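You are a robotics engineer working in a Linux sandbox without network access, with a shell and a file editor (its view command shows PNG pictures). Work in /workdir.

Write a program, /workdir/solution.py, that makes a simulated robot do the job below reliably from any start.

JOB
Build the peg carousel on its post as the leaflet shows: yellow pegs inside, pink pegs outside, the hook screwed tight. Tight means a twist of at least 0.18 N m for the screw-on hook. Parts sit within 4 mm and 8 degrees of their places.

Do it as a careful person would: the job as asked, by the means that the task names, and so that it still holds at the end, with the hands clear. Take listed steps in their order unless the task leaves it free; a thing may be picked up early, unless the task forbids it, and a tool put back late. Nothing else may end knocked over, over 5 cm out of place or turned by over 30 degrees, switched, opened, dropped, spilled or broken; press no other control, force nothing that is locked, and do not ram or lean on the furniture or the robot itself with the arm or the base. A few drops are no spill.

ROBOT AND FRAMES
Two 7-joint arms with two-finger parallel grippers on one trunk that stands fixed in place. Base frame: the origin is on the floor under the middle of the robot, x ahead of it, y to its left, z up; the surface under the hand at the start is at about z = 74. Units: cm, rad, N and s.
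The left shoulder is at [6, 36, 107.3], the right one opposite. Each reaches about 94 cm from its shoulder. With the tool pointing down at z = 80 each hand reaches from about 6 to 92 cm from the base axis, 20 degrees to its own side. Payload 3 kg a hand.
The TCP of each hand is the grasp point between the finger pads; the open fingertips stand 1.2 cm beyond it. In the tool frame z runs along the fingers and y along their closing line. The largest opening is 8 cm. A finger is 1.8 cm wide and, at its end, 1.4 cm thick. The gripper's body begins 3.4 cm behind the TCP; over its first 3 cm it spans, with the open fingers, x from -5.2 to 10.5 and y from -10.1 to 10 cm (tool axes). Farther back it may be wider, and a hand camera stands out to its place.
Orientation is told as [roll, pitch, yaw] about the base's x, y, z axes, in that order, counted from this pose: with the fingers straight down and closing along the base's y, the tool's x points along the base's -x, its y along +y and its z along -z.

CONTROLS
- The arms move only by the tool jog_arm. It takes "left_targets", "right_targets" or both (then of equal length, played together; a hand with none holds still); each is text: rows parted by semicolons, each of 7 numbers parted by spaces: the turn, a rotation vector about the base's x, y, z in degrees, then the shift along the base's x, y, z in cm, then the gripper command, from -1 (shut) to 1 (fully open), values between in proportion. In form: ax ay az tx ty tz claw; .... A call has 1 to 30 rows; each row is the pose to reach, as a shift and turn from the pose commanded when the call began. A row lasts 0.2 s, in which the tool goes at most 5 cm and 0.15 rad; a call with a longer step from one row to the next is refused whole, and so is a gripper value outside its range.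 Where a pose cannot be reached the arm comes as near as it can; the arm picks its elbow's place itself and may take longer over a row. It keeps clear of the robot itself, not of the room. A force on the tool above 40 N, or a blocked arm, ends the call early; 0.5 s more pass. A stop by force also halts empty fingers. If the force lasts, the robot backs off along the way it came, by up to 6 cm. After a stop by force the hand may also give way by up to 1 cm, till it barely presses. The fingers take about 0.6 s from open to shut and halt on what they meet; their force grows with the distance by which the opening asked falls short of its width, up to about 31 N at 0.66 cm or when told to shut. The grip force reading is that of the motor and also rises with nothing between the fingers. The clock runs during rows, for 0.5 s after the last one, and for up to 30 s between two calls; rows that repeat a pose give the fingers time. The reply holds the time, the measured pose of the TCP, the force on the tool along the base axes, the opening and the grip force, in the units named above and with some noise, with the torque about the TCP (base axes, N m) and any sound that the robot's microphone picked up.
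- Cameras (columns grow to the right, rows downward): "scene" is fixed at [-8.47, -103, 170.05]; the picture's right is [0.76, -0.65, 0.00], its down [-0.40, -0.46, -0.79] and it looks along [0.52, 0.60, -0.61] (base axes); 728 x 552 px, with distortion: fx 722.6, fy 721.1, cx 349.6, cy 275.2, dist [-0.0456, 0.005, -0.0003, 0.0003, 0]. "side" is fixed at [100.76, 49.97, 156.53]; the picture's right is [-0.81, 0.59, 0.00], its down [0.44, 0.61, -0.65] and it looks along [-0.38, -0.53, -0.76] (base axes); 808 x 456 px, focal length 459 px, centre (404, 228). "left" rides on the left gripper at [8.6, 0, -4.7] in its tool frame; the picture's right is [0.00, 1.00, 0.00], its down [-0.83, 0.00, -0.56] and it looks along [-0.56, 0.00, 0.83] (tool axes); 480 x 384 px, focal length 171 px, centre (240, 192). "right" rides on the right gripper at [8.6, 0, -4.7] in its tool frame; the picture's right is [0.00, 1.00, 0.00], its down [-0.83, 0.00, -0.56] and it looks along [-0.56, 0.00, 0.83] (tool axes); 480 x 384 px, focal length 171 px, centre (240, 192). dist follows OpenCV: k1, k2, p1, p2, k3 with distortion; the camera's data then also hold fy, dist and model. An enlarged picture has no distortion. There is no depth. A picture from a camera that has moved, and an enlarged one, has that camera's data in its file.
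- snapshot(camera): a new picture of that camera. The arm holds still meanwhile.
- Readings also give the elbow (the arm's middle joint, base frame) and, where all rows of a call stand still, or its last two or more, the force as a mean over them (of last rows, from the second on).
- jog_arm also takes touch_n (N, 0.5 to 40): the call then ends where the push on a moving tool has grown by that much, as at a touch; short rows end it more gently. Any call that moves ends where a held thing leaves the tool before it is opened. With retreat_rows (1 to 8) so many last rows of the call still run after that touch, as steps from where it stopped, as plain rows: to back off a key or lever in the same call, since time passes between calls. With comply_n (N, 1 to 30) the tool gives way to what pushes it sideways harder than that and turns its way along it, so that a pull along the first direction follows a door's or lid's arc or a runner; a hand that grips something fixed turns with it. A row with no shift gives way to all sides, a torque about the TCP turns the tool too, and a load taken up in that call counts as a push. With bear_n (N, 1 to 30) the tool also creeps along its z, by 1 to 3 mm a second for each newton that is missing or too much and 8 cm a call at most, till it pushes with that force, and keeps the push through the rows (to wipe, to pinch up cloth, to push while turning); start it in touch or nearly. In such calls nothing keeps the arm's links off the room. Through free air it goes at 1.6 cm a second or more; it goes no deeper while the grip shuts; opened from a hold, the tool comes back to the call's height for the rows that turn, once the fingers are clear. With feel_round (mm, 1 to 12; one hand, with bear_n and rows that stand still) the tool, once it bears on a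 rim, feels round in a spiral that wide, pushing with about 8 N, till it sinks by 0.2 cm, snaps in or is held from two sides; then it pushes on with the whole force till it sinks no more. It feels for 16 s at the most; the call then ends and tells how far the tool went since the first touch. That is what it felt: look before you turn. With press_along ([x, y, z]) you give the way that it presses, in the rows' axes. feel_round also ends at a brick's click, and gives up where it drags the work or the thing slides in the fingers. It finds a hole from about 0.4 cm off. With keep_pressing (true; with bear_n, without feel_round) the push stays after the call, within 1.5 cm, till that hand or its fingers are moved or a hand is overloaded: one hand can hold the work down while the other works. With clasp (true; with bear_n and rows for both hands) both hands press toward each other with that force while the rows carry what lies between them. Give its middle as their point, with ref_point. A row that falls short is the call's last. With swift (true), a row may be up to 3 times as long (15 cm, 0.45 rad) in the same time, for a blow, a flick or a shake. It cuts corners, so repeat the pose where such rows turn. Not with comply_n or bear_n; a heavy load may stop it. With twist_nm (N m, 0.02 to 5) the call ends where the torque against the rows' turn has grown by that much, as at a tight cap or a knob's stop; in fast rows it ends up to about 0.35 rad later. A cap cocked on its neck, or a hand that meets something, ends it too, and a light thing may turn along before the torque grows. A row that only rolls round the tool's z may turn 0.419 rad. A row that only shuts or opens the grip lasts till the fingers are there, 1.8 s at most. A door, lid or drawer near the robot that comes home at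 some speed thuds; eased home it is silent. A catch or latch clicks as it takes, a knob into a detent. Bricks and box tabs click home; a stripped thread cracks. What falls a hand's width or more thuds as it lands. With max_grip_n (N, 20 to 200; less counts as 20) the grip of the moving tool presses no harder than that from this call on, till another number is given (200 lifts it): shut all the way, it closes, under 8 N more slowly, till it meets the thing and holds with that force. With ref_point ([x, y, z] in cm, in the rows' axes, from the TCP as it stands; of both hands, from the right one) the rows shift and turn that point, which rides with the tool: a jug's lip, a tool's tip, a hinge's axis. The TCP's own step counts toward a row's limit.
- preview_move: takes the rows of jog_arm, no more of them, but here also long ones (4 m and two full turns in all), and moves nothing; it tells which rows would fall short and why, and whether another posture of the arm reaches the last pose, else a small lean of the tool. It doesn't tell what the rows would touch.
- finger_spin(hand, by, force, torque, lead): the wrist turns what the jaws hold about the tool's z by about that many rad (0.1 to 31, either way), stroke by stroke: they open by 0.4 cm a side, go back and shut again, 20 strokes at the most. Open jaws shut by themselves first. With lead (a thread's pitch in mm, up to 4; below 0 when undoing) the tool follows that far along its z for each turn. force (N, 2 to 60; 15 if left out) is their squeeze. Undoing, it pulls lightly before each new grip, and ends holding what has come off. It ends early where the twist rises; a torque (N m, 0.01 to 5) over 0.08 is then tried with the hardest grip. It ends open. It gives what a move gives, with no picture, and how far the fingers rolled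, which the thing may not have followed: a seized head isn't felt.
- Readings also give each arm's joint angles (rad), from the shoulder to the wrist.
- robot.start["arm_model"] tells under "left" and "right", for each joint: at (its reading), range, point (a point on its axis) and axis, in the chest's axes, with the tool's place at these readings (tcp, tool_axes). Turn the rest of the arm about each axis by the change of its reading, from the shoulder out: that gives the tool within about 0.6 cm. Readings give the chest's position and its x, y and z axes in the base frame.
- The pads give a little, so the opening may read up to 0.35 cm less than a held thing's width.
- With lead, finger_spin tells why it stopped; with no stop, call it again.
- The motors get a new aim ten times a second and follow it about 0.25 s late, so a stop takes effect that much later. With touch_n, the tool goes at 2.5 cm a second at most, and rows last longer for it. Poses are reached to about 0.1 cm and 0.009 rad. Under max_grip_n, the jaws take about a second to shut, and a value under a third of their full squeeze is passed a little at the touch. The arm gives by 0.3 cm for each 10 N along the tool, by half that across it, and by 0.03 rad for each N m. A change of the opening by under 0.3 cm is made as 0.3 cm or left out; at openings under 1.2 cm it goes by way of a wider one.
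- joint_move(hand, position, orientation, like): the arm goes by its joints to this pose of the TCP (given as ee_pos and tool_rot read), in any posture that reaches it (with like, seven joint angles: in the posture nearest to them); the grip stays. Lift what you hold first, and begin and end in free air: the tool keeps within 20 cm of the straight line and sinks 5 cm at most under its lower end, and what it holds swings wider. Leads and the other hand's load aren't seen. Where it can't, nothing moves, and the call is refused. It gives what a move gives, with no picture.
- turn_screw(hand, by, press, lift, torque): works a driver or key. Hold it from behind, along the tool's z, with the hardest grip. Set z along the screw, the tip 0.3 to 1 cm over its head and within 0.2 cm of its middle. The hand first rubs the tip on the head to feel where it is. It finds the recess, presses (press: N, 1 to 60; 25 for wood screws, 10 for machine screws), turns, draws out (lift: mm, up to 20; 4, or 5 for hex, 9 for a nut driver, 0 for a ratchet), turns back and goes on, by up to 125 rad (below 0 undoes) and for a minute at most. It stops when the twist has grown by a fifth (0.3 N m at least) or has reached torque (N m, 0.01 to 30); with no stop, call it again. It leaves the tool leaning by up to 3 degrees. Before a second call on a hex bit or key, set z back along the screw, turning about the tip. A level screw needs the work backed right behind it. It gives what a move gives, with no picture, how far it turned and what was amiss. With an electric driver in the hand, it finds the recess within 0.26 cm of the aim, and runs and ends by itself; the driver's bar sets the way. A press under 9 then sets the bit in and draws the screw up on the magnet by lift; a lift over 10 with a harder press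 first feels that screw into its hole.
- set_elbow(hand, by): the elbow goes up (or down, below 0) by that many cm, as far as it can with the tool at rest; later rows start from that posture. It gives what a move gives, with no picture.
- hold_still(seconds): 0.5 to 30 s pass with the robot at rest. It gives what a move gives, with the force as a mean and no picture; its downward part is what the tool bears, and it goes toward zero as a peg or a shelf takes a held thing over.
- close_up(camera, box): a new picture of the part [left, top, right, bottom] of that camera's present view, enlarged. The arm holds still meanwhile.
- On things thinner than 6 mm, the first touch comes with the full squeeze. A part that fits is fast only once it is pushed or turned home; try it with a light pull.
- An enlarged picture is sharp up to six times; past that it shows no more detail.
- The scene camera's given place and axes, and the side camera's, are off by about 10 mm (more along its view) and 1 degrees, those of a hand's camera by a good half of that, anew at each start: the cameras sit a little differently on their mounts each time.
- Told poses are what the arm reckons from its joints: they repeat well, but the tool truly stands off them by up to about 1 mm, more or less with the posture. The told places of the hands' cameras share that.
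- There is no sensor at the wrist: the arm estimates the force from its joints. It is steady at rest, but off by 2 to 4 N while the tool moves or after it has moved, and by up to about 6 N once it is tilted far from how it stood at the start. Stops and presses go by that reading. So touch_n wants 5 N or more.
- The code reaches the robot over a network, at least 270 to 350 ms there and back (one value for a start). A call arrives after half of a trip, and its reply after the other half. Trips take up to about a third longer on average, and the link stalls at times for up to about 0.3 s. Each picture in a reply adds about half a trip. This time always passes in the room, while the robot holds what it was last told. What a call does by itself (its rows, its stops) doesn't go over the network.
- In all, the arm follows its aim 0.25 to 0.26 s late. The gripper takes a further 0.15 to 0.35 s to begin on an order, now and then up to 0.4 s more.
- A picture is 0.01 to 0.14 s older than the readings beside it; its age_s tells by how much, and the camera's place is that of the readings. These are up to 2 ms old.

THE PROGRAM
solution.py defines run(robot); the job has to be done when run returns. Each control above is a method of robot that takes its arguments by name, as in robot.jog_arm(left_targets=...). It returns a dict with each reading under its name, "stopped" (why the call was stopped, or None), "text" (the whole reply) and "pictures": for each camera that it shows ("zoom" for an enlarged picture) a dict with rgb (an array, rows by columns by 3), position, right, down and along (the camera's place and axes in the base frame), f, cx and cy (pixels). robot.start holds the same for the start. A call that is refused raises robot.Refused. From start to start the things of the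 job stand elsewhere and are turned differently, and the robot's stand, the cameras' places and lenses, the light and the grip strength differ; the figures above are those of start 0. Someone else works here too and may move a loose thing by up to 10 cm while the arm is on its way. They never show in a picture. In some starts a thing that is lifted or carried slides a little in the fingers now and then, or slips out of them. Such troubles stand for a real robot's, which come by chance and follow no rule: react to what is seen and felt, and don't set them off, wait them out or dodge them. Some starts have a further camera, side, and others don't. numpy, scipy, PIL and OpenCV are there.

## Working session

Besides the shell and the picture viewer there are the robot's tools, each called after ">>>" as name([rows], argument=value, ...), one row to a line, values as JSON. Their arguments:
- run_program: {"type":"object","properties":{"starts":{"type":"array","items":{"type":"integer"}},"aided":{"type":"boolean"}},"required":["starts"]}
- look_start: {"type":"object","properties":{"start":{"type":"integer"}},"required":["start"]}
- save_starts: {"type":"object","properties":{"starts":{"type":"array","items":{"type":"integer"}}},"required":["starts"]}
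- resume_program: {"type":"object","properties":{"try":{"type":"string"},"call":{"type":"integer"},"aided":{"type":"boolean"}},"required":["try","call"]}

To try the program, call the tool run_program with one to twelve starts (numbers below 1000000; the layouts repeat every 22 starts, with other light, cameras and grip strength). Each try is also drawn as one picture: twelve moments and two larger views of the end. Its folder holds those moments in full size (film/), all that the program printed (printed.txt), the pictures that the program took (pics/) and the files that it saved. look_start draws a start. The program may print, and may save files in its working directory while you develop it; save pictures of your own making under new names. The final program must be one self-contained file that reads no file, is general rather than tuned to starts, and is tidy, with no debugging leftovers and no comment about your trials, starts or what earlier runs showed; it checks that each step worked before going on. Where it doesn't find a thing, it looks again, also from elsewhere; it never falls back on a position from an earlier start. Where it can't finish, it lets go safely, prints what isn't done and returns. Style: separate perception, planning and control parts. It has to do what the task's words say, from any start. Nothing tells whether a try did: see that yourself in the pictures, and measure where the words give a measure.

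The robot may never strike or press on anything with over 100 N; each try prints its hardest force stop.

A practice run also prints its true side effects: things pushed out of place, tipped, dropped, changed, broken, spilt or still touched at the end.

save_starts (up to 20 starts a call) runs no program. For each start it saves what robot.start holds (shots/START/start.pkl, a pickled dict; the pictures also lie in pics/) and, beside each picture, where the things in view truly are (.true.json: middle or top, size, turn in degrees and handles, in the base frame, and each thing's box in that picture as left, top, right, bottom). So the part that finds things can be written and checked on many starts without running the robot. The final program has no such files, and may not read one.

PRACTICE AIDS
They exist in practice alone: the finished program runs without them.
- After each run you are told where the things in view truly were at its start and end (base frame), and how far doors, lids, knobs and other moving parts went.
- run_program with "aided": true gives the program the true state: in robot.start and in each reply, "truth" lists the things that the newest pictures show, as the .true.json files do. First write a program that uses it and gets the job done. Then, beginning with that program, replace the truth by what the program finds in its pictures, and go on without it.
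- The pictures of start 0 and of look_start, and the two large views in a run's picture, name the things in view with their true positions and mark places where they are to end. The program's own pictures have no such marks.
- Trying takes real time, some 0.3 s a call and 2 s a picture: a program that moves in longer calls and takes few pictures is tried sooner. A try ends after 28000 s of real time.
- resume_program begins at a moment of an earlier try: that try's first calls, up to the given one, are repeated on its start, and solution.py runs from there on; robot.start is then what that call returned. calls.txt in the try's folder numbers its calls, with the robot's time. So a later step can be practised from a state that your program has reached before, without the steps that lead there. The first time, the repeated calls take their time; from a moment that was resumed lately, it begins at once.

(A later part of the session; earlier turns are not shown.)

```bash
cd /workdir; cat src/a_geometry.py src/b_shapes.py
```

```text
import itertools
from dataclasses import dataclass, field, replace
from functools import cached_property, lru_cache

import cv2
import numpy as np
from scipy.linalg import block_diag
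from scipy.optimize import least_squares
from scipy.spatial import cKDTree
from scipy.spatial.transform import Rotation

# ======================================================================================================================
# Geometry: poses are 4 x 4 matrices in the base frame; lengths are in cm and angles in rad.
# ======================================================================================================================

X, Y, Z = np.eye(3)
FINGERS_DOWN = np.diag([-1.0, 1.0, -1.0])
HANDS = ("left", "right")
OTHER = {"left": "right", "right": "left"}


def unit(v):
    v = np.asarray(v, float)
    return v / (np.linalg.norm(v, axis=-1, keepdims=True) + 1e-12)


def rot(vector):
    return Rotation.from_rotvec(vector).as_matrix()


def rotvec(matrix):
    return Rotation.from_matrix(matrix).as_rotvec()


def pose(position=(0, 0, 0), axes=None):
    out = np.eye(4)
    out[:3, 3] = position
    if axes is not None:
        out[:3, :3] = axes
    return out


def turn(vector):
    return pose(axes=rot(vector))


def inverse(t):
    return pose(-t[:3, 3] @ t[:3, :3], t[:3, :3].T)


def apply(t, points):
    return np.asarray(points, float) @ t[:3, :3].T + t[:3, 3]


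def shifted(t, by):
    return pose(t[:3, 3] + by, t[:3, :3])


def frame(z, x_hint):
    """Axes with the given z, and with x as near to the hint as can be."""
    z = unit(z)
    y = unit(np.cross(z, x_hint))
    return np.column_stack([np.cross(y, z), y, z])


def spun(at, like):
    """The pose turned about its own z till it is as much like another as can be."""
    return pose(at[:3, 3], frame(at[:3, 2], like[:3, 0]))


def heading(angle):
    return np.array([np.cos(angle), np.sin(angle), 0.0])


def yaw_of(t):
    return np.arctan2(t[1, 0], t[0, 0])


def downward(position, yaw=0.0, pitch=0.0):
    """A tool pose with the fingers down; a pitch above 0 lifts the camera's side."""
    return pose(position, rot(Z * yaw) @ rot(Y * pitch) @ FINGERS_DOWN)


def angle_between(a, b):
    return np.arccos(np.clip(unit(a) @ unit(b), -1, 1))


def gap(a, b):
    """Distance and angle between two poses."""
    return np.linalg.norm(a[:3, 3] - b[:3, 3]), np.linalg.norm(rotvec(a[:3, :3] @ b[:3, :3].T))


def steps_through(poses, step, swing):
    """The way through some poses in straight pieces of at most `step` cm and `swing` rad, without the first pose."""
    path = []
    for a, b in zip(poses, poses[1:]):
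        far, angle = gap(a, b)
        count = int(max(1, np.ceil(far / step), np.ceil(angle / swing)))
        path += [blend(a, b, (k + 1) / count) for k in range(count)]


def evenly(path, start, step, swing):
    """Those poses of a close-set path that lie just under `step` cm or `swing` rad apart, and its last."""
    kept = [start]
    for before, at in zip(path, path[1:]):
        far, angle = gap(kept[-1], at)
        if far > step or angle > swing:
            kept.append(before)
    return [*kept[1:], path[-1]]


def blend(a, b, share):
    axes = rot(share * rotvec(b[:3, :3] @ a[:3, :3].T)) @ a[:3, :3]
    return pose(a[:3, 3] + share * (b[:3, 3] - a[:3, 3]), axes)


def lowest(poses, corners):
    """For each pose, the height of the lowest of these corners that ride with it."""
    return (poses[:, 2, :3] @ corners.T).min(1) + poses[:, 2, 3]


def all_round(count, share=1.0):
    return np.arange(count) * 2 * np.pi * share / count


def polygon(sides):
    angles = all_round(sides)
    return np.column_stack([np.cos(angles), np.sin(angles)])


def pieces(length, spacing):
    """Fractions that mark the middles of equal pieces of a line."""
    count = max(1, int(round(length / spacing)))
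    return (np.arange(count) + 0.5) / count


def thinned(points, spacing):
    return points[np.unique(np.round(points / spacing), axis=0, return_index=True)[1]]


def spread_out(points, count):
    """Some of the points, each as far from those before it as can be."""
    distance, chosen = np.linalg.norm(points - points.mean(0), axis=1), []
    for k in range(count):
        chosen.append(points[distance.argmax()])
        distance = np.minimum(distance if k else np.inf, np.linalg.norm(points - chosen[-1], axis=1))
    return np.array(chosen)


class Solid:
    """A convex body: one outline, scaled at each level (z, scale in x, scale in y), and then put at a pose."""

    def __init__(self, outline, levels, at=None):
        at = np.eye(4) if at is None else at
        self.rings = apply(at, [[(x * sx, y * sy, z) for x, y in outline] for z, sx, sy in levels])
        across = np.roll(self.rings, -1, axis=1) - self.rings
        self.sides = unit(np.cross(across[:-1] + across[1:], self.rings[1:] - self.rings[:-1]))
        self.axis = at[:3, 2]
        self.smooth = len(outline) > 6
        normals = np.vstack([self.sides.reshape(-1, 3), -self.axis, self.axis])
        corners = np.vstack([self.rings[:-1].reshape(-1, 3), self.rings[0, 0], self.rings[-1, 0]])
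        self.planes = np.column_stack([normals, -(normals * corners).sum(1)])

    def edges(self):
        """Each edge as its two ends, the normals of its two faces, and whether it is a crease."""
        levels, count = self.rings.shape[:2]
        for i, j in itertools.product(range(levels), range(count)):
            below = self.sides[i - 1, j] if i else -self.axis
            above = self.sides[i, j] if i < levels - 1 else self.axis
            yield self.rings[i, j], self.rings[i, (j + 1) % count], below, above, below @ above < 0.9
            if i < levels - 1:
                yield self.rings[i, j], self.rings[i + 1, j], self.sides[i, j - 1], above, not self.smooth

    def skin(self, spacing):
        """Points all over the surface."""
        middles = self.rings.mean(axis=1, keepdims=True).repeat(self.rings.shape[1], axis=1)
        rings = [middles[0], *self.rings, middles[-1]]
        points = []
        for low, high in zip(rings, rings[1:]):
            for share in np.linspace(0, 1, 2 + int(np.linalg.norm(high - low, axis=1).max() / spacing)):
                ring = low + share * (high - low)
                across = np.roll(ring, -1, axis=0) - ring
                count = 1 + int(np.linalg.norm(across, axis=1).max() / spacing)
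                points += [ring + across * k / count for k in range(count)]
        return np.vstack(points)


SQUARE = np.array([(1, -1), (1, 1), (-1, 1), (-1, -1)])


def box(xs, ys, zs, at=None):
    half = (xs[1] - xs[0]) / 2, (ys[1] - ys[0]) / 2
    middle = pose((np.mean(xs), np.mean(ys), 0))
    return Solid(SQUARE, [(zs[0], *half), (zs[1], *half)], middle if at is None else at @ middle)


def lathe(profile, sides=24, at=None):
    """A round body from its (z, radius) profile."""
    return Solid(polygon(sides), [(z, r, r) for z, r in profile], at)


def rod(a, b, radius, sides=10):
    a, b = np.asarray(a, float), np.asarray(b, float)
    return lathe([(0, radius), (np.linalg.norm(b - a), radius)], sides, pose(a, frame(b - a, (0.02, 1, 0.01))))


def rim(outline, x, y, z):
    """The edge of a hole in a face that looks up."""
    return np.column_stack([outline + (x, y), np.full(len(outline), z)])


class Shape:
    """A thing as convex solids plus the rims of its holes, with what is needed to find it in a picture."""

    def __init__(self, solids, rims=(), spacing=0.25, soft=(), rolls=False):
        self.solids, self.rims, self.rolls = [*solids, *soft], rims, rolls
        edges = [edge for solid in solids for edge in solid.edges()]
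        edges += [(*edge[:4], False) for solid in soft for edge in solid.edges()
                  if abs(unit(edge[1] - edge[0]) @ solid.axis) > 0.5]
        edges += [(a, b, Z, Z, True) for line in rims for a, b in zip(line, np.roll(line, -1, axis=0))]
        rows = [(a + share * (b - a), unit(b - a), n1, n2, [crease, np.linalg.norm(b - a) / len(shares), 0])
                for a, b, n1, n2, crease in edges
                for shares in [pieces(np.linalg.norm(b - a), spacing)] for share in shares]
        self.points, self.tangents, self.normal1, self.normal2, extra = np.array(rows).transpose(1, 0, 2)
        self.crease, self.length = extra[:, 0] > 0, extra[:, 1]
        self.planes = np.vstack([solid.planes for solid in self.solids])
        self.starts = np.cumsum([0] + [len(solid.planes) for solid in self.solids[:-1]])
        self.corners = np.vstack([solid.rings.reshape(-1, 3) for solid in self.solids])
        self.middle = (self.corners.min(0) + self.corners.max(0)) / 2
        self.radius = np.linalg.norm(self.corners - self.middle, axis=1).max()
        self.spacing = spacing

    @cached_property
    def skin(self):
        """Points spread evenly over the outer surface."""
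        points = np.vstack([solid.skin(self.spacing * 1.2) for solid in self.solids])
        return thinned(points[self.distance(points) > -0.05], self.spacing * 1.2)

    @cached_property
    def rough_skin(self):
        return thinned(self.skin, 0.9)

    @cached_property
    def core(self):
        """A few dozen points a little under the surface, spread as widely as can be."""
        points = np.vstack([solid.skin(self.spacing) for solid in self.solids])
        middles = np.vstack([np.tile(solid.rings.mean((0, 1)), (len(solid.skin(self.spacing)), 1)) for solid in self.solids])
        points = points + np.clip(0.5 * (middles - points), -0.2, 0.2)
        for line in self.rims:
            reach = np.linalg.norm(line - line.mean(0), axis=1).max() + 0.2
            points = points[np.linalg.norm((points - line.mean(0))[:, :2], axis=1) > reach]
        return spread_out(points, 48)

    def distance(self, points):
        """How far points lie outside the shape (a little short near its edges); below 0 inside."""
        return np.maximum.reduceat(points @ self.planes[:, :3].T + self.planes[:, 3], self.starts, axis=1).min(1)

    def hides(self, eye, points, shrink=0.02, beyond=1.0):
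        """Whether the shape cuts the line from the eye to each point (or on, to `beyond` times as far)."""
        rays = points - eye
        to_middle = self.middle - eye
        near = np.linalg.norm(np.cross(unit(rays), to_middle), axis=1) < self.radius + 0.1 - min(shrink, 0)
        out = np.zeros(len(points), bool)
        if near.any():
            start = self.planes[:, :3] @ eye + self.planes[:, 3] + shrink
            slope = rays[near] @ self.planes[:, :3].T
            slope[np.abs(slope) < 1e-9] = 1e-9
            cut = -start / slope
            enter = np.maximum.reduceat(np.where(slope < 0, cut, 0), self.starts, axis=1)
            leave = np.minimum.reduceat(np.where(slope > 0, cut, beyond), self.starts, axis=1)
            out[near] = (np.maximum(enter, 0) < np.minimum(leave, beyond)).any(1)
        return out

    def visible_edges(self, eye):
        """Indices of the edge points seen from the eye, and whether each lies on the contour against the background."""
        sight = eye - self.points
        front1, front2 = (sight * self.normal1).sum(1) > 0, (sight * self.normal2).sum(1) > 0
        index = np.flatnonzero((front1 != front2) | (front1 & front2 & self.crease))
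        index = index[~self.hides(eye, self.points[index])]
        outward = self.outward(index, eye)
        contour = (front1 != front2)[index] & ~self.hides(eye, self.points[index] + 0.06 * outward, 0.0, 9.0)
        return index, outward, contour

    def outward(self, index, eye):
        """Directions across the edges and across the line of sight that point away from the body."""
        across = unit(np.cross(self.tangents[index], self.points[index] - eye))
        away = (across * (self.normal1[index] + self.normal2[index])).sum(1)
        return across * np.where(away < 0, -1, 1)[:, None]


# ======================================================================================================================
# The things of the job, as measured. Each frame has its z up where the thing sits in the finished carousel.
# ======================================================================================================================

ARM_THICKNESS, ARM_WIDTH, ARM_END, ARM_SOCKET_TOP = 1.2, 2.7, 12.5, 2.8
ARM_HOLES = {"yellow": 5.3, "pink": 10.8}
HUB_DECK, HUB_PIN_RADIUS, HUB_PIN_TOP, HUB_SHOULDER, HUB_TOP = 2.9, 3.5, 5.6, 5.7, 7.4
PEG_LENGTH, PEG_HEAD, PEG_HEAD_RADIUS, PEG_SHANK_END = 6.9, 1.3, 1.1, 2.9
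HOOK_RING_MIDDLE, HOOK_RING_RADIUS, HOOK_WIRE, HOOK_CAUGHT, HOOK_PITCH = 5.4, 1.7, 0.42, 6.5, 0.25
POST_PLATE, POST_SHOULDER, SPIGOT_LENGTH = 1.0, 8.6, 2.15
RACK_HALF, RACK_TOP, RACK_PITCH, PEG_IN_RACK = (9.5, 7.0), 6.45, 5.0, 1.4
RACK_HOLES = [(i * RACK_PITCH, j * RACK_PITCH, RACK_TOP) for i in (-1.5, -0.5, 0.5, 1.5) for j in (-1, 0, 1)]
LEAFLET_WIDTH, LEAFLET_HEIGHT, LEAFLET_LEAN = 42.0, 29.7, 0.47

ARM = Shape([box((1.025, ARM_END), (-ARM_WIDTH / 2, ARM_WIDTH / 2), (0, ARM_THICKNESS)),
             box((-1.025, 1.025), (-0.93, 0.93), (0, ARM_SOCKET_TOP))],
            [rim(SQUARE * (0.625, 0.525), 0, 0, ARM_SOCKET_TOP),
             *(rim(polygon(20) * 0.88, x, 0, ARM_THICKNESS) for x in ARM_HOLES.values())])

HUB = Shape([lathe([(0, 1.85), (2.4, 1.85)]), lathe([(2.4, 5.1), (HUB_DECK, 5.1)], 48),
             lathe([(HUB_DECK, 1.2), (HUB_SHOULDER, 1.2)]), lathe([(HUB_SHOULDER, 0.8), (7.1, 0.8), (HUB_TOP, 0.6)]),
             *(Solid(SQUARE, [(HUB_DECK, 0.6, 0.5), (5.33, 0.6, 0.5), (HUB_PIN_TOP, 0.45, 0.35)],
                     turn(Z * k * np.pi / 3) @ pose((HUB_PIN_RADIUS, 0, 0))) for k in range(6))])

PEG = Shape([lathe([(-PEG_HEAD, PEG_HEAD_RADIUS), (-0.2, PEG_HEAD_RADIUS), (0, 0.88)]),
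             lathe([(-PEG_SHANK_END, 0.78), (-PEG_HEAD, 0.78)]),
             Solid(SQUARE, [(-PEG_LENGTH, 0.3, 0.42), (-6.1, 0.59, 0.42), (-PEG_SHANK_END, 0.59, 0.42)])], rolls=True)


def hook_shape():
    bend = np.linspace(-1.39, 3.25, 11)
    path = [(0, 0, 2.4), (0, 0, 3.5),
            *((HOOK_RING_RADIUS * np.cos(a), 0, HOOK_RING_MIDDLE + HOOK_RING_RADIUS * np.sin(a)) for a in bend)]
    return Shape([lathe([(0, 2.9), (0.5, 2.9)], 40), lathe([(0.5, 1.5), (2.2, 1.5), (2.4, 1.3)])],
                 soft=[rod(a, b, HOOK_WIRE) for a, b in zip(path, path[1:])], rolls=True)


HOOK = hook_shape()
PLATE = box((-4, 4), (-4, 4), (0, POST_PLATE))
COLUMN = [lathe([(POST_PLATE, 1.6), (POST_SHOULDER, 1.6)]),
          lathe([(POST_SHOULDER, 0.92), (POST_SHOULDER + SPIGOT_LENGTH - 0.28, 0.92), (POST_SHOULDER + SPIGOT_LENGTH, 0.7)], 6)]
TABS = [box((-1.2, 1.2), ys, (0, 0.22)) for ys in ((-6.2, -3.9), (3.9, 6.2))]
POST, POST_BUT_PLATE = Shape([PLATE, *TABS, *COLUMN]), Shape([*TABS, *COLUMN])


def rack_shape():
    (a, b), board, floor, wall = RACK_HALF, 0.7, 0.55, 0.8
    return Shape([box((-a, a), (-b, b), (RACK_TOP - board, RACK_TOP)), box((-a, a), (-b, b), (0, floor)),
                  box((-a, wall - a), (-b, b), (floor, RACK_TOP - board)),
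                  box((a - wall, a), (-b, b), (floor, RACK_TOP - board))],
                 [rim(polygon(16) * 0.86, *hole) for hole in RACK_HOLES], 0.4)


RACK = rack_shape()
LEAFLET = Shape([box((0, 0.2), (-LEAFLET_WIDTH / 2, LEAFLET_WIDTH / 2), (0, LEAFLET_HEIGHT), turn(Y * LEAFLET_LEAN))],
                spacing=0.8)


@dataclass
class Fitting:
    """How parts of one kind go on their carrier: the places there, how far they slide on, and the most lean of the hand."""
    carrier: str
    places: list
    entry: float
    spins: np.ndarray
    lean: float
    push: float = 12.0


def peg_fitting(colour):
    return Fitting("arm", [pose((ARM_HOLES[colour], 0, ARM_THICKNESS + PEG_HEAD))], PEG_LENGTH - PEG_HEAD, all_round(24), 0.55)


FITTINGS = {
    "hub": Fitting("post", [pose(Z * POST_SHOULDER) @ turn(Z * np.pi / 6)], SPIGOT_LENGTH, all_round(6), 0.85),
    "arm": Fitting("hub", [turn(Z * angle) @ pose((HUB_PIN_RADIUS, 0, HUB_DECK)) for angle in all_round(6)],
                   HUB_PIN_TOP - HUB_DECK, np.zeros(1), 0.85),
    "hook": Fitting("hub", [pose(Z * HOOK_CAUGHT)], HUB_TOP - HOOK_CAUGHT, all_round(24), 0.15),
    "yellow peg": peg_fitting("yellow"),
    "pink peg": peg_fitting("pink"),
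}

# The gripper, in its tool frame.
FINGER_REACH, FINGER_HALF_WIDTH, MAX_OPENING = 1.2, 0.9, 8.0
CAMERA_MOUNT = pose((8.6, 0, -4.7), frame((-0.56, 0, 0.83), Y))
PALM_SOLIDS = [Solid(SQUARE, [(-12.4, 3.2, 10.3), (-9.0, 3.2, 10.3), (-3.4, 1.9, 10.2)]),
               box((-5.25, -2.0), (-1.6, 1.6), (-8.1, -4.45)),
               lathe([(-25.0, 4.7), (-10.6, 4.7)], 10),
               box((-3.8, 3.8), (-9.7, 9.7), (-15.6, -11.0))]
CAMERA_SOLIDS = [box((-1.45, 1.45), (-1.45, 1.45), (-3.0, -0.3), CAMERA_MOUNT), rod((3, 0, -9.3), (8.5, 0, -7.2), 0.7, 6)]


def finger_solid(opening, side):
    outline = np.array([(1, 0), (1, 1), (-1, 1), (-1, 0)])
    levels = [(-3.4, 1.08, 2.56), (-2.15, 1.05, 2.56), (FINGER_REACH, FINGER_HALF_WIDTH, 1.42)]
    return Solid(outline, levels, turn(Z * np.pi * (side < 0)) @ pose((0, opening / 2, 0)))


FINGER = Shape([finger_solid(0, 1)])
GRIPPER_BODY = Shape(PALM_SOLIDS + CAMERA_SOLIDS, spacing=0.7)


@lru_cache(None)
def _gripper_shape(opening, with_camera):
    return Shape([finger_solid(opening, 1), finger_solid(opening, -1), *PALM_SOLIDS, *CAMERA_SOLIDS * with_camera], spacing=0.6)


def gripper_shape(opening, with_camera=True):
    return _gripper_shape(round(float(opening), 1), with_camera)
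```

```bash
cd /workdir; cat src/c_fit.py
```

```text
# ======================================================================================================================
# Perception, part 1: pictures, and the fitting of known shapes to their edges
# ======================================================================================================================

VIVID = ("blue", "pink", "yellow")


def ramp(values, low, high):
    return np.clip((values - low) / (high - low), 0, 1)


def sample(image, pixels):
    """The image at these (column, row) places; the first pixel spans 0 to 1."""
    flat = (pixels.reshape(-1, 2) - 0.5).astype(np.float32)
    count = len(flat)
    flat = np.vstack([flat, np.zeros((-count % 256 + 256, 2), np.float32)]).reshape(-1, 256, 2)
    values = cv2.remap(image, flat, None, cv2.INTER_LINEAR, borderMode=cv2.BORDER_REPLICATE)
    return values.reshape(-1, *image.shape[2:])[:count].reshape(pixels.shape[:-1] + image.shape[2:])


@dataclass
class Camera:
    """What has been learnt about a camera: how it truly sits on its mount, and its colour for the grey table."""
    correction: np.ndarray = field(default_factory=lambda: np.eye(4))
    grey: np.ndarray = field(default_factory=lambda: np.full(3, 55.0))


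class View:
    """One picture with its camera's place, and the robot's own parts that may hide things in it."""

    def __init__(self, picture, camera, blockers=()):
        axes = Rotation.from_matrix(np.column_stack([picture["right"], picture["down"], picture["along"]]))
        self.told = pose(picture["position"], axes.as_matrix())
        self.camera, self.blockers = camera, list(blockers)
        self.rgb = picture["rgb"]
        self.f, self.centre = float(picture["f"]), np.array([picture["cx"], picture["cy"]], float)
        self.size = np.array(self.rgb.shape[1::-1])
        self._cache = {}

    @property
    def at(self):
        return self.told @ self.camera.correction

    @property
    def eye(self):
        return self.at[:3, 3]

    def project(self, points):
        local = apply(inverse(self.at), points)
        depth = local[..., 2]
        return local[..., :2] / np.maximum(depth, 0.5)[..., None] * self.f + self.centre, depth

    def frames(self, points, margin=2):
        pixels, depth = self.project(points)
        return (depth > 1) & ((pixels > margin) & (pixels < self.size - margin)).all(-1)

    def blocked(self, points, things=(), grow=0.1):
        """Whether the robot or one of these things lies between the camera and each point."""
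        out, eye, things = np.zeros(len(points), bool), self.eye, (*self.blockers, *things)
        if len(points) and things:
            middles = np.array([thing.middle for thing in things]) - eye
            off_line = (middles ** 2).sum(1) - np.maximum(unit(points - eye) @ middles.T, 0).max(0) ** 2
            for thing in itertools.compress(things, off_line < np.array([thing.shape.radius + 0.3 for thing in things]) ** 2):
                back = inverse(thing.at)
                out |= thing.shape.hides(apply(back, eye), apply(back, points), -grow, 0.99)
        return out

    def look_up(self, image, poses, points, layers=0):
        """The image's value at each point for each pose; the image has a border that stands for all beyond it."""
        local = (inverse(self.at) @ poses)[:, :3].astype(np.float32)
        x, y, z = (local[:, i, :3] @ points.T.astype(np.float32) + local[:, i, 3:] for i in range(3))
        scale = np.float32(self.f) / np.maximum(z, 0.5)
        columns = (x * scale + np.float32(self.centre[0] + 1)).clip(0, self.size[0] + 1).astype(np.int32)
        rows = (y * scale + np.float32(self.centre[1] + 1)).clip(0, self.size[1] + 1).astype(np.int32)
        return image.reshape(-1, *image.shape[-2:])[layers, rows, columns]

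    def sharpness(self, height):
        """For each pixel, a weight that grows with the detail in which it shows a level plane."""
        columns, rows = ((np.arange(count) + 0.5 - middle) / self.f for count, middle in zip(self.size, self.centre))
        sink = -(self.at[2, 0] * columns + self.at[2, 1] * rows[:, None] + self.at[2, 2])
        per_cm = self.f * np.maximum(sink, 0) / (self.eye[2] - height) / np.sqrt(1 + columns ** 2 + rows[:, None] ** 2)
        return (np.minimum(per_cm, 12) ** 2 / 25).astype(np.float32)

    def cover(self, things, grow=0):
        """The pixels that these things take up, widened by some pixels."""
        mask = np.zeros(self.rgb.shape[:2], np.uint8)
        for thing in things:
            for solid in thing.shape.solids:
                pixels, depth = self.project(apply(thing.at, solid.rings.reshape(-1, 3)))
                if (depth > 0.5).sum() > 2:
                    hull = cv2.convexHull((pixels[depth > 0] - 0.5).clip(-4000, 4000).astype(np.float32))
                    cv2.fillConvexPoly(mask, np.round(hull * 4).astype(np.int32), 1, shift=2)
        return cv2.dilate(mask, np.ones((2 * grow + 1,) * 2, np.uint8)) > 0

    def edge_maps(self, slack):
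        """For each of eight directions, from 0 to 1, whether an edge runs across it within `slack` pixels."""
        if ("edges", slack) not in self._cache:
            image = self.blurred(1.4 if slack > 2 else 0.7)
            level = np.linalg.norm(image, axis=2) + 40
            across, down = (cv2.Sobel(image, cv2.CV_32F, k, 1 - k, scale=0.25) for k in (1, 0))
            xx, xy, yy = ((a * b).sum(2) for a, b in ((across, across), (across, down), (down, down)))
            strength = ramp(np.sqrt(np.sqrt(xx + yy) / level), 0.12, 0.3)
            disc = cv2.getStructuringElement(cv2.MORPH_ELLIPSE, (2 * slack + 1,) * 2)
            maps = []
            for c, s in polygon(16)[:8].astype(np.float32):
                aligned = ramp((c * c * xx + 2 * c * s * xy + s * s * yy) / (xx + yy + 1e-6), 0.7, 0.92)
                maps.append(np.pad(cv2.dilate(cv2.blur(strength * aligned, (3, 3)), disc), 1, constant_values=0.3))
            self._cache["edges", slack] = np.array(maps, np.float32)
        return self._cache["edges", slack]

    def forget_workings(self):
        self._cache.clear()

    def blurred(self, sigma):
        if sigma not in self._cache:
            self._cache[sigma] = cv2.GaussianBlur(self.rgb.astype(np.float32), (0, 0), sigma)
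        return self._cache[sigma]

    def colour(self, name):
        """For each pixel, from 0 to 1, how well it shows the named colour."""
        if name not in self._cache:
            rgb = self.blurred(0.7) / self.camera.grey.astype(np.float32)
            total = rgb.sum(2) + 0.08
            red, green, blue = (rgb[..., i] / total for i in range(3))
            tint = np.maximum(np.abs(red - blue), np.abs(red - green))
            self._cache[name] = {
                "blue": lambda: ramp(blue - red, 0.08, 0.2),
                "pink": lambda: ramp(red - green, 0.06, 0.15) * ramp(blue - green, -0.05, 0.0),
                "yellow": lambda: ramp(green - blue, 0.16, 0.25),
                "wood": lambda: ramp(red - blue, 0.09, 0.15) * ramp(green - blue, 0.2, 0.16) * ramp(green - blue, 0.02, 0.06),
                "white": lambda: ramp(tint, 0.13, 0.08) * ramp(total / 3 / self.table_shade(total / 3, tint), 1.3, 1.75),
                "grey": lambda: ramp(tint, 0.11, 0.07) * ramp(total / 3, 1.9, 1.6) * ramp(total / 3, 0.2, 0.3),
            }[name]().astype(np.float32)
        return self._cache[name]

    @staticmethod
    def table_shade(brightness, tint):
        """How bright the table is in this picture, which may lie in the robot's shadow."""
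        neutral = brightness[(tint < 0.08) & (brightness > 0.25) & (brightness < 1.6)]
        return np.percentile(neutral, 50) if neutral.size > 500 else 1.0


@dataclass(eq=False)
class Thing:
    kind: str
    shape: Shape
    at: np.ndarray
    colour: str = None
    views: list = field(default_factory=list)
    state: str = "loose"
    sure: bool = False
    lay_at: list = field(default_factory=list)

    @property
    def middle(self):
        return apply(self.at, self.shape.middle)

    def moved(self, at):
        return Thing(self.kind, self.shape, at, self.colour)

    def skin(self):
        return apply(self.at, self.shape.skin)

    def distance(self, points):
        return self.shape.distance(apply(inverse(self.at), points))


@dataclass
class Edges:
    """Edge points of a thing, and how far (cm, along `across`) the picture shows each edge from there."""
    index: np.ndarray
    points: np.ndarray
    across: np.ndarray
    offset: np.ndarray
    weight: np.ndarray
    length: np.ndarray
    pixel: np.ndarray


def edges_in_view(thing, view, others):
    """The thing's edge points that the picture should show: their indices, places, ways outward and contour flags."""
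    index, across, contour = thing.shape.visible_edges(apply(inverse(thing.at), view.eye))
    points, across = apply(thing.at, thing.shape.points[index]), across @ thing.at[:3, :3].T
    keep = view.frames(points, 4)
    keep[keep] = ~view.blocked(points[keep], others)
    return index[keep], points[keep], across[keep], contour[keep]


def measure_edges(thing, view, reach, others=()):
    """Looks for each visible edge of the thing in the picture, up to `reach` cm to either side."""
    shape = thing.shape
    index, points, across, contour = edges_in_view(thing, view, others)
    if len(index) < 5:
        return None
    tangents = shape.tangents[index] @ thing.at[:3, :3].T
    pixels = view.project(points)[0]
    along = (view.project(points + 0.01 * tangents)[0] - pixels) / 0.01
    outward = (view.project(points + 0.01 * across)[0] - pixels) / 0.01
    normal = unit(along)[:, ::-1] * (1, -1)
    scale = (normal * outward).sum(1)
    normal, scale = normal * np.sign(scale)[:, None], np.abs(scale) + 1e-6
    span = np.maximum(reach * scale, 2.5)
    steps = np.linspace(-1, 1, 25) * span[:, None]
    stride = span / 12
    sigma = 0.7 * 2 ** int(np.clip(np.round(np.log2(np.median(stride) / 0.7)), 0, 3))
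    line = pixels[:, None] + steps[..., None] * normal[:, None]
    aside = (along * shape.length[index, None] / 3)[:, None]
    half = (np.maximum(stride, 1.0)[:, None] * normal)[:, None]
    image = view.blurred(sigma)
    outer = sum(sample(image, line + half + k * aside) for k in (-1, 0, 1)) / 3
    inner = sum(sample(image, line - half + k * aside) for k in (-1, 0, 1)) / 3
    change = np.linalg.norm(outer - inner, axis=2)
    strength = change / (np.linalg.norm(outer + inner, axis=2) / 2 + 40)
    merit = np.sqrt(strength)
    if thing.colour in VIVID:
        mask = view.colour(thing.colour)
        within, without = sample(mask, line - 1.7 * half), sample(mask, line + 1.7 * half)
        merit = merit * np.where(contour[:, None], 0.25 + 1.2 * np.maximum(within - without, 0),
                                 0.3 + 0.7 * np.maximum(within, without))
    peak = np.zeros(change.shape, bool)
    peak[:, 1:-1] = (change[:, 1:-1] >= change[:, :-2]) & (change[:, 1:-1] > change[:, 2:])
    best = np.argmax(peak * merit * np.exp(-1.2 * np.linspace(-1, 1, 25) ** 2), axis=1).clip(1, 23)
    rows = np.arange(len(best))
    before, top, after = (change[rows, best + k] for k in (-1, 0, 1))
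    fine = np.clip(0.5 * (before - after) / np.minimum(before - 2 * top + after, -1e-6), -0.5, 0.5)
    weight = peak[rows, best] * ramp(merit[rows, best], 0.13, 0.36)
    seen_length = shape.length[index] * np.linalg.norm(along, axis=1) / scale
    return Edges(index, points, across, (steps[rows, best] + fine * stride) / scale, weight, seen_length.clip(0, 1), 1 / scale)


def twisted(at, step, about):
    """The pose after a small shift and a small turn round a point."""
    return pose(about + step[:3]) @ turn(step[3:]) @ pose(-about) @ at


def leeway(shifts, turns, axes=np.eye(3)):
    """How far a fit may move a thing along and about some axes, as a covariance."""
    both = np.kron(np.eye(2), axes)
    return both @ np.diag(np.square([*shifts, *turns])) @ both.T


STANDING = leeway((1, 1, 0.01), (0.001, 0.001, 0.3))
LYING = leeway((1, 1, 0.05), (0.015, 0.015, 0.3))
PROPPED = leeway((1, 1, 0.1), (0.04, 0.04, 0.3))
LEANING = leeway((1, 1, 1), (0.3, 0.3, 0.3))
CARRYING = leeway((0.3, 0.3, 0.03), (0.004, 0.004, 0.06))
SETTLING = leeway((0.3, 0.3, 0.3), (0.05, 0.05, 0.1))
SCREWING = leeway((0.15, 0.15, 0.2), (0.02, 0.02, 0.1))
MOUNT_LEEWAY = leeway((0.5, 0.5, 0.6), (0.012, 0.012, 0.012))


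def edge_weights(edges, reach):
    noise = 0.012 + 0.4 * edges.pixel
    band = np.maximum(0.6 * reach, 2.5 * noise)
    return edges.weight * edges.length / noise ** 2 / (1 + (2 * edges.offset / band) ** 2) ** 2


def fit(things, views, leeways, reaches, others=(), cameras=()):
    """Moves the things till their edges lie on those in the views (or in their own); `cameras` are fitted too."""
    count = len(things)
    first = [thing.at.copy() for thing in things]
    spreads = [room + np.outer(*[np.r_[0, 0, 0, thing.at[:3, 2]]] * 2) * thing.shape.rolls for thing, room in zip(things, leeways)]
    belief = np.linalg.inv(block_diag(*spreads, *[MOUNT_LEEWAY] * len(cameras)))
    slot = {id(camera): count + k for k, camera in enumerate(cameras)}
    for reach in np.repeat(reaches, 2):
        drift = [np.r_[thing.middle - apply(at, thing.shape.middle), rotvec(thing.at[:3, :3] @ at[:3, :3].T)]
                 for thing, at in zip(things, first)]
        drift += [np.r_[camera.correction[:3, 3], rotvec(camera.correction[:3, :3])] for camera in cameras]
        normal, pull = belief.copy(), -belief @ np.concatenate(drift)
        for k, thing, view in ((k, thing, view) for k, thing in enumerate(things) for view in views or thing.views):
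            edges = measure_edges(thing, view, reach, [other for other in (*things, *others) if other is not thing])
            if edges is None:
                continue
            slope = np.zeros((len(edges.points), len(pull)))
            slope[:, 6 * k:6 * k + 6] = np.hstack([edges.across, np.cross(edges.points - thing.middle, edges.across)])
            if id(view.camera) in slot:
                axes, at = view.at[:3, :3], 6 * slot[id(view.camera)]
                slope[:, at:at + 6] = -np.hstack([edges.across @ axes, np.cross(edges.points - view.eye, edges.across) @ axes])
            weights = edge_weights(edges, reach)
            normal += slope.T @ (slope * weights[:, None])
            pull += slope.T @ (weights * edges.offset)
        steps = np.linalg.solve(normal, pull).reshape(-1, 6)
        for thing, step in zip(things, steps):
            thing.at = twisted(thing.at, step, thing.middle)
        for camera, step in zip(cameras, steps[count:]):
            camera.correction = camera.correction @ pose(step[:3], rot(step[3:]))


def edge_agreement(thing, views, others=(), within=0.06):
    """The share of the thing's visible edges that the pictures show where they should be."""
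    found = total = 0.0
    for view in views:
        edges = measure_edges(thing, view, 0.15, others)
        if edges is not None:
            found += (edges.length * np.minimum(2 * edges.weight, 1) * (np.abs(edges.offset) < within + edges.pixel)).sum()
            total += edges.length.sum()
    return found / total if total > 3 else 0.0


def edge_scores(thing, view, poses, slack, others):
    """For many poses near the thing's own, roughly how many of its edges the picture shows within `slack` cm."""
    index, points, _, _ = edges_in_view(thing, view, others)
    if len(index) < 5:
        return np.zeros(len(poses))
    some = np.argsort(thing.shape.length[index].cumsum() % 1)[:160]
    index, points = index[some], points[some]
    along = view.project(points + 0.01 * thing.shape.tangents[index] @ thing.at[:3, :3].T)[0] - view.project(points)[0]
    layers = np.round(np.arctan2(along[:, 0], -along[:, 1]) * 8 / np.pi).astype(int) % 8
    maps = view.edge_maps(int(np.clip(round(slack * view.f / np.linalg.norm(thing.middle - view.eye)), 0, 8)))
    weights = thing.shape.length[index] / thing.shape.length[index].sum()
    return view.look_up(maps, poses, thing.shape.points[index], layers) @ weights


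def poses_round(at, pivot, shift, angle, step, lever):
    """A grid of poses: shifted in the plane of the pivot's x and y, and turned about its z."""
    shifts = step * np.arange(-round(shift / step), round(shift / step) + 1)
    angles = step / lever * np.arange(-round(angle * lever / step), round(angle * lever / step) + 1)
    moves = np.array([turn(Z * a) for a in angles]).repeat(len(shifts) ** 2, axis=0)
    moves[:, :2, 3] = np.tile(list(itertools.product(shifts, shifts)), (len(angles), 1))
    return pivot @ moves @ (inverse(pivot) @ at)


def distinct(poses, scores, shape, apart, count):
    """Indices of the best poses that differ from each other by more than `apart` cm."""
    order = np.argsort(-scores)[:2000]
    marks = np.einsum("nij,mj->nmi", poses[order, :3, :3], shape.core[:4]) + poses[order, None, :3, 3]
    chosen = []
    while len(order) and len(chosen) < count:
        chosen.append(order[0])
        other = np.linalg.norm(marks - marks[0], axis=2).max(1) > apart
        order, marks = order[other], marks[other]
    return chosen


def locate(thing, views, shift, angle, room, others=(), pivot=None, rolls=()):
    """Searches round the thing's pose (level, or in a pivot's plane), fits it, and tells how well its edges agree."""
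    pivot = pose(thing.middle) if pivot is None else pivot
    step = max(0.14, shift / 9)
    poses = poses_round(thing.at, pivot, shift, angle, step, 0.7 * thing.shape.radius)
    scores = np.mean([edge_scores(thing, view, poses, 0.6 * step, others) for view in views], axis=0)
    if thing.colour in VIVID:
        scores += np.mean([view.look_up(np.pad(view.colour(thing.colour), 1, mode="edge"), poses, thing.shape.core).mean(1)
                           for view in views], axis=0)
    starts = [thing.at, *poses[distinct(poses, scores, thing.shape, 2.5 * step, 3)]]
    tries = [thing.moved(at) for at in (*starts, *(starts[1] @ turn(Z * roll) for roll in rolls))]
    for trial in tries:
        fit([trial], views, [room], (1.8 * step, 0.15, 0.1), others)
    agreements = np.array([edge_agreement(trial, views, others) for trial in tries])
    best = np.argmax(agreements - 0.02 * np.array([gap(trial.at, thing.at)[0] for trial in tries]))
    thing.at = tries[best].at
    return agreements[best]


def reconcile(sightings, cameras):
    """Moves standing things and the cameras on their mounts till they agree with (thing, view, pose seen there)."""
    things = list(dict.fromkeys(thing for thing, _, _ in sightings))
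    first = [thing.at for thing in things]
    pixels = [view.project(apply(at, thing.shape.core[:6]))[0] for thing, view, at in sightings]

    def misses(values):
        mounts, moves = values[:6 * len(cameras)].reshape(-1, 6), values[6 * len(cameras):].reshape(-1, 3)
        for camera, mount in zip(cameras, mounts * np.sqrt(MOUNT_LEEWAY.diagonal())):
            camera.correction = pose(mount[:3], rot(mount[3:]))
        for thing, at, (x, y, angle) in zip(things, first, moves):
            thing.at = pose((x, y, 0)) @ at @ turn(0.1 * angle * at[2, :3])
        seen = [view.project(apply(thing.at, thing.shape.core[:6]))[0] for thing, view, _ in sightings]
        return np.r_[np.ravel(np.subtract(seen, pixels)) * np.repeat([170 / view.f for _, view, _ in sightings], 12), mounts.ravel() / 2]

    misses(least_squares(misses, np.zeros(6 * len(cameras) + 3 * len(things)), loss="soft_l1", max_nfev=15).x)
```

```bash
cd /workdir; sed -n 1,270p src/d_find.py
```

```text
# ======================================================================================================================
# Perception, part 2: finding the things on the table and keeping track of them
# ======================================================================================================================

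TABLE = 74.0
PLAUSIBLE, CONVINCING = 0.6, 0.75


def resting(shape, down, play=0.0):
    """The pose on the table with that side of the shape down, after it has tipped by up to `play` along its z."""
    down = unit(down)
    downs = unit(down + np.tan(np.linspace(-play, play, 201))[:, None] * unit(Z - down * down[2]))
    heights = ((shape.corners - shape.middle) @ downs.T).max(0)
    axes = frame(-downs[heights.argmin()], Z if abs(down[2]) < 0.9 else X).T
    return pose(Z * (TABLE + heights.min()) - axes @ shape.middle, axes)


def propped_up(shape, rests):
    """These resting poses with one end or the other raised, from a little to nearly upright."""
    ats = [turn(Y * side * tilt) @ rest for rest in rests for side in (1, -1) for tilt in (0.35, 0.7, 1.05, 1.5)]
    return [shifted(at, Z * (TABLE - lowest(at[None], shape.corners)[0])) for at in ats]


@dataclass(eq=False)
class Kind:
    """How to find things of one kind: how many there are, what shows their colour, and how they may rest."""
    name: str
    shape: Shape
    colour: str
    count: int
    anchor: tuple
    step: float
    headings: np.ndarray
    room: np.ndarray
    usual: list
    rare: list = ()
    play: float = 0.12
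    leaning: list = ()
    rolls: tuple = ()
    coloured: np.ndarray = None
    inset: float = -2.0
    doubt: float = 0.0

    def __post_init__(self):
        self.coloured = self.shape.core if self.coloured is None else self.coloured

    def surround(self, rest):
        """Points on the ground round a thing that rests so, in its own frame."""
        corners = apply(rest, self.shape.corners)
        floor, ways = corners[:, 2].min(), polygon(24)
        foot = corners[corners[:, 2] < floor + 8, :2]
        ring = foot[(foot @ ways.T).argmax(0)] + 1.2 * ways
        lengths = np.r_[0, np.linalg.norm(np.roll(ring, -1, axis=0) - ring, axis=1).cumsum()]
        even = [np.interp(all_round(32) / (2 * np.pi) * lengths[-1], lengths, np.r_[line, line[0]]) for line in ring.T]
        ring = np.column_stack([*even, np.full(32, floor)])
        return apply(inverse(rest), ring[ring[:, 0] < 0] if self.name == "leaflet" else ring)


@lru_cache(None)
def kinds():
    def rolled(shape, angles, lean=0.0):
        return [resting(shape, heading(angle) + lean * Z, 0.45) for angle in angles]

    upright, lying = [pose(Z * TABLE)], rolled(PEG, [np.pi / 2])
    propped = [twisted(lying[0], np.r_[Z * lift, Y * tilt], Z * (TABLE + 0.8)) for lift, tilt in ((0.7, 0.25), (0.7, -0.25), (1.2, 0))]
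    peg = dict(anchor=(0, 0, -2.2), step=0.4, headings=all_round(24), room=LYING, usual=lying,
               rare=[*propped, resting(PEG, Z)], leaning=propped_up(PEG, lying), rolls=(0.8, 1.57, 2.35))
    overturned = [resting(ARM, Y), resting(ARM, -Y), resting(ARM, Z + 0.14 * X)]
    return {kind.name: kind for kind in [
        Kind("leaflet", LEAFLET, "white", 1, (1.5, 0, 3), 1.2, np.linspace(-0.25, 0.25, 11), STANDING, upright, play=0.05, inset=6),
        Kind("rack", RACK, "wood", 1, (0, 2.5, 5.5), 1.0, all_round(24, 0.5), STANDING, upright, inset=6, doubt=0.1),
        Kind("post", POST, "wood", 1, (3, 3, 0.5), 0.6, all_round(24), STANDING, upright, rolls=(np.pi / 2,),
             coloured=Shape([PLATE], [rim(polygon(8) * 2.4, 0, 0, 0)]).core, inset=8, doubt=0.1),
        Kind("hub", HUB, "white", 1, (0, 0, 2.7), 0.5, all_round(24), LYING, upright,
             [*rolled(HUB, [0, np.pi / 6], 1.0), *rolled(HUB, [0], -1.0), resting(HUB, 0.55 * heading(np.pi / 6) + Z)], 0.55),
        Kind("arm", ARM, "blue", 6, (8, 0, 0.6), 0.5, all_round(48), LYING, upright, overturned,
             leaning=propped_up(ARM, upright + [turn(Z * np.pi / 2) @ rest for rest in overturned[:2]] + overturned[2:])),
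        Kind("hook", HOOK, "white", 1, (0, 0, 1.4), 0.45, all_round(24), LYING, rolled(HOOK, all_round(8)) + upright),
        Kind("yellow peg", PEG, "yellow", 6, **peg),
        Kind("pink peg", PEG, "pink", 6, **peg)]}


def table_grey(view):
    """The camera's colour for the table, which fills most of the picture right below it."""
    places = np.array(list(itertools.product(np.arange(0, 22.0, 0.5), np.arange(-18, 18.0, 0.5), [0])))
    colours = sample(view.blurred(1.4), view.project(places + (*view.eye[:2], TABLE))[0])
    shares = colours / (colours.sum(1, keepdims=True) + 1)
    plain = colours[np.abs(shares - 1 / 3).max(1) < 0.075]
    return np.median(plain[plain.sum(1) <= np.percentile(plain.sum(1), 75)], axis=0)


def sighting(thing, view, others):
    """The share of the thing that the view takes in, and the share of that which shows the thing's colour."""
    points = apply(thing.at, kinds()[thing.kind].coloured)
    seen = view.frames(points)
    seen[seen] = ~view.blocked(points[seen], [other for other in others if other is not thing])
    return seen.mean(), sample(view.colour(thing.colour), view.project(points[seen])[0]).mean() if seen.any() else 0.0


def best_views(thing, views, others, count):
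    """The views that show the thing best."""
    def worth(view):
        seen, shown = sighting(thing, view, others)
        return (seen > 0.3 and shown > 0.45) * seen ** 2 * shown * np.sqrt(view.f) / np.linalg.norm(thing.middle - view.eye)

    return [view for score, view in sorted(((worth(view), view) for view in views), key=lambda pair: -pair[0])[:count] if score]


class Search:
    """The search of some pictures for things that the known ones don't explain. Parts may lie on the post's plate."""

    def __init__(self, views, known, bar=PLAUSIBLE):
        self.views, self.known, self.bar = views, list(known), bar
        covers = [Thing(thing.kind, POST_BUT_PLATE, thing.at) if thing.shape is POST else thing for thing in known]
        self.weights = [view.sharpness(TABLE) * ~(view.cover(view.blockers, 3) | view.cover(covers, 2)) for view in views]

    def add(self, thing):
        self.known.append(thing)
        self.weights = [weight * ~view.cover([thing], 2) for view, weight in zip(self.views, self.weights)]

    def evidence(self, *colours):
        """For each view, its weighted say on these colours as the real part and the weight as the imaginary part."""
        def shown(view, names):
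            return sum((view.colour(name) for name in names), np.float32(0)).clip(0, 1)

        covers = ("white", *VIVID) if colours == ("wood",) else ()
        return [np.pad(weight * (1 - shown(view, covers)) * (shown(view, colours) + np.complex64(1j)), 1)
                for view, weight in zip(self.views, self.weights)]

    def fused(self, evidence, poses, points):
        """What the views together say of each point for each pose; a half where none of them sees it."""
        total = sum(view.look_up(image, poses, points) for view, image in zip(self.views, evidence))
        return (total.real + 0.02) / (total.imag + 0.04)

    def candidates(self, kind, rests, places):
        """Poses at which the thing's colour fills its outline, with the share of table round each and its rest's number."""
        inside, outside = self.evidence(kind.colour), self.evidence("grey", *VIVID)
        found = [(np.empty((0, 4, 4)), np.empty(0), np.empty(0))]
        for number, rest in enumerate(rests):
            seeds = places[self.fused(inside, pose(Z * apply(rest, kind.anchor)[2])[None], places)[0] > 0.55]
            ring = kind.surround(rest)
            for angle in kind.headings:
                poses = np.tile(turn(Z * angle) @ rest, (len(seeds), 1, 1))
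                poses[:, :2, 3] = seeds[:, :2] - poses[:, :2, :3] @ kind.anchor
                poses = poses[self.fused(inside, poses, kind.coloured[:10]).mean(1) > 0.45]
                found.append((poses, self.fused(outside, poses, ring).mean(1), np.full(len(poses), number)))
        return (np.concatenate(column) for column in zip(*found))

    def find(self, kind, rests, places, most, view_count):
        """Further things of that kind, best first."""
        poses, around, numbers = self.candidates(kind, rests, places)
        found, failures = [], 0
        while len(found) < most and len(poses) and failures < 3:
            filled = self.fused(self.evidence(kind.colour), poses, kind.coloured).mean(1)
            scores = filled - 0.4 * (1 - around)
            likely = (filled > 0.6 - kind.doubt) & (scores > 0.45 - kind.doubt)
            poses, around, numbers, scores = poses[likely], around[likely], numbers[likely], scores[likely]
            groups = [(np.flatnonzero(numbers == number), 1 + (len(rests) < 6)) for number in range(len(rests))]
            best = sorted({index[k] for index, count in [(np.arange(len(poses)), 4), *groups]
                           for k in distinct(poses[index], scores[index], kind.shape, 0.4 * kind.shape.radius, count)})
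            tries = [self.judged(kind, poses[k], scores[k], view_count) for k in best]
            worth, thing = max(tries, key=lambda trial: trial[0], default=(0, None))
            if worth > self.bar - kind.doubt:
                self.add(thing)
                found.append(thing)
            elif best:
                middles = poses[:, :3, :3] @ kind.shape.middle + poses[:, :3, 3]
                untried = np.linalg.norm(middles[:, None] - middles[best], axis=2).min(1) > 0.5 * kind.shape.radius
                poses, around, numbers, failures = poses[untried], around[untried], numbers[untried], failures + 1
        return found

    def judged(self, kind, at, score, view_count):
        thing = Thing(kind.name, kind.shape, at, kind.colour)
        thing.views = best_views(thing, self.views, self.known, view_count)
        if not thing.views:
            return 0.0, thing
        others = near(thing, self.known, 12)
        agreement = locate(thing, thing.views, 1.3 * kind.step, kind.play, kind.room, others, rolls=kind.rolls)
        if (kind.shape.rolls or kind.room is LEANING) and len(thing.views) > 1:
            propped = thing.moved(thing.at)
            fit([propped], thing.views, [LEANING], (0.7, 0.4, 0.2, 0.1), others)
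            agreement, thing.at = max((agreement, thing.at), (edge_agreement(propped, thing.views, others) - 0.03, propped.at),
                                      key=lambda option: option[0])
        return 0.75 * agreement + 0.25 * score - 0.3 * intrusion(thing, others), thing


def near(thing, things, within):
    """The other things that may come within that distance of a thing."""
    return [other for other in things if other is not thing
            and np.linalg.norm(other.middle - thing.middle) < within + other.shape.radius + thing.shape.radius]


def intrusion(thing, others):
    """How much deeper the thing would reach into the others than errors of measuring explain."""
    return max([0, *(-0.2 - other.distance(apply(thing.at, thing.shape.core)).min() for other in others)])


def rivals(part):
    """The ways of resting on the table in which the part would look much the same from above; an arm, also flipped."""
    def bearing(at):
        return np.arctan2(*at[1::-1, 0 if part.shape is ARM else 2])

    kind = kinds()[part.kind]
    poses = [turn(Z * (bearing(part.at) - bearing(rest))) @ rest for rest in (*kind.usual, *kind.rare)]
    poses = [shifted(at, (part.middle - apply(at, part.shape.middle)) * (1, 1, 0)) for at in poses]
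    if part.shape is ARM and part.middle[2] > TABLE + 2.5:
        poses.append(part.at @ pose(Z * ARM_THICKNESS) @ turn(X * np.pi))
    return [part.moved(at) for at in poses]


def shows_colour(thing, views, others):
    return thing.colour not in VIVID or max(sighting(thing, view, others)[1] for view in views) > 0.45


class Table:
    """The table's outline, from where the pictures show its grey."""

    def __init__(self, views):
        search = Search(views, [])
        xs, ys = np.arange(15.0, 125), np.arange(-100.0, 100)
        cells = np.array(list(itertools.product(xs, ys, [TABLE])))
        grey = search.fused(search.evidence("grey", *VIVID), pose()[None], cells).reshape(len(xs), len(ys)) > 0.7
        grey = cv2.morphologyEx(grey.astype(np.uint8), cv2.MORPH_OPEN, np.ones((5, 5), np.uint8))
        _, labels, stats, _ = cv2.connectedComponentsWithStats(grey)
        cells = cells[((stats[labels, cv2.CC_STAT_AREA] > 400) & (grey > 0)).ravel(), :2]
        self.low, self.high = np.percentile(cells, (0.3, 99.7), axis=0)

    def margin(self, points):
        """How far inside the outline the points lie."""
        return np.minimum(points[..., :2] - self.low, self.high - points[..., :2]).min(-1)

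    def places(self, step, margin):
        xs, ys = (np.arange(low + margin, high - margin, step) for low, high in zip(self.low, self.high))
        return np.stack(np.meshgrid(xs, ys, [0.0]), -1).reshape(-1, 3)


class Scene:
    """What is known of the table and the things."""
    FIXTURES = ("leaflet", "rack", "post")

    def __init__(self):
        self.things, self.lost, self.table, self.bar = [], [], None, PLAUSIBLE

    def of(self, kind, state=None):
        return [thing for thing in self.things if thing.kind == kind and state in (None, thing.state)]

    def the(self, kind):
        return self.of(kind)[0]

    def present(self):
        return [thing for thing in self.things if thing.state != "held"]

    def forget(self, thing):
        self.things.remove(thing)
        self.lost += [thing.moved(thing.at)] * (thing.state != "held")

    def obstacles(self):
        """What is present, and the things that were lost sight of, where they may still be."""
        self.lost = [thing for thing in self.lost if self.missing([thing.kind])]
        return self.present() + self.lost

    def loose_parts(self):
        return [thing for thing in self.things if thing.state == "loose" and thing.kind not in self.FIXTURES]

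    def free_places(self, kind):
        """The places on the carousel so far that wait for a part of that kind, each as its carrier and a pose on that."""
        fitting, taken = FITTINGS[kind], [part.at[:3, 3] for part in self.of(kind, "mounted")]
        carriers = self.of(fitting.carrier, None if fitting.carrier in self.FIXTURES else "mounted")
```

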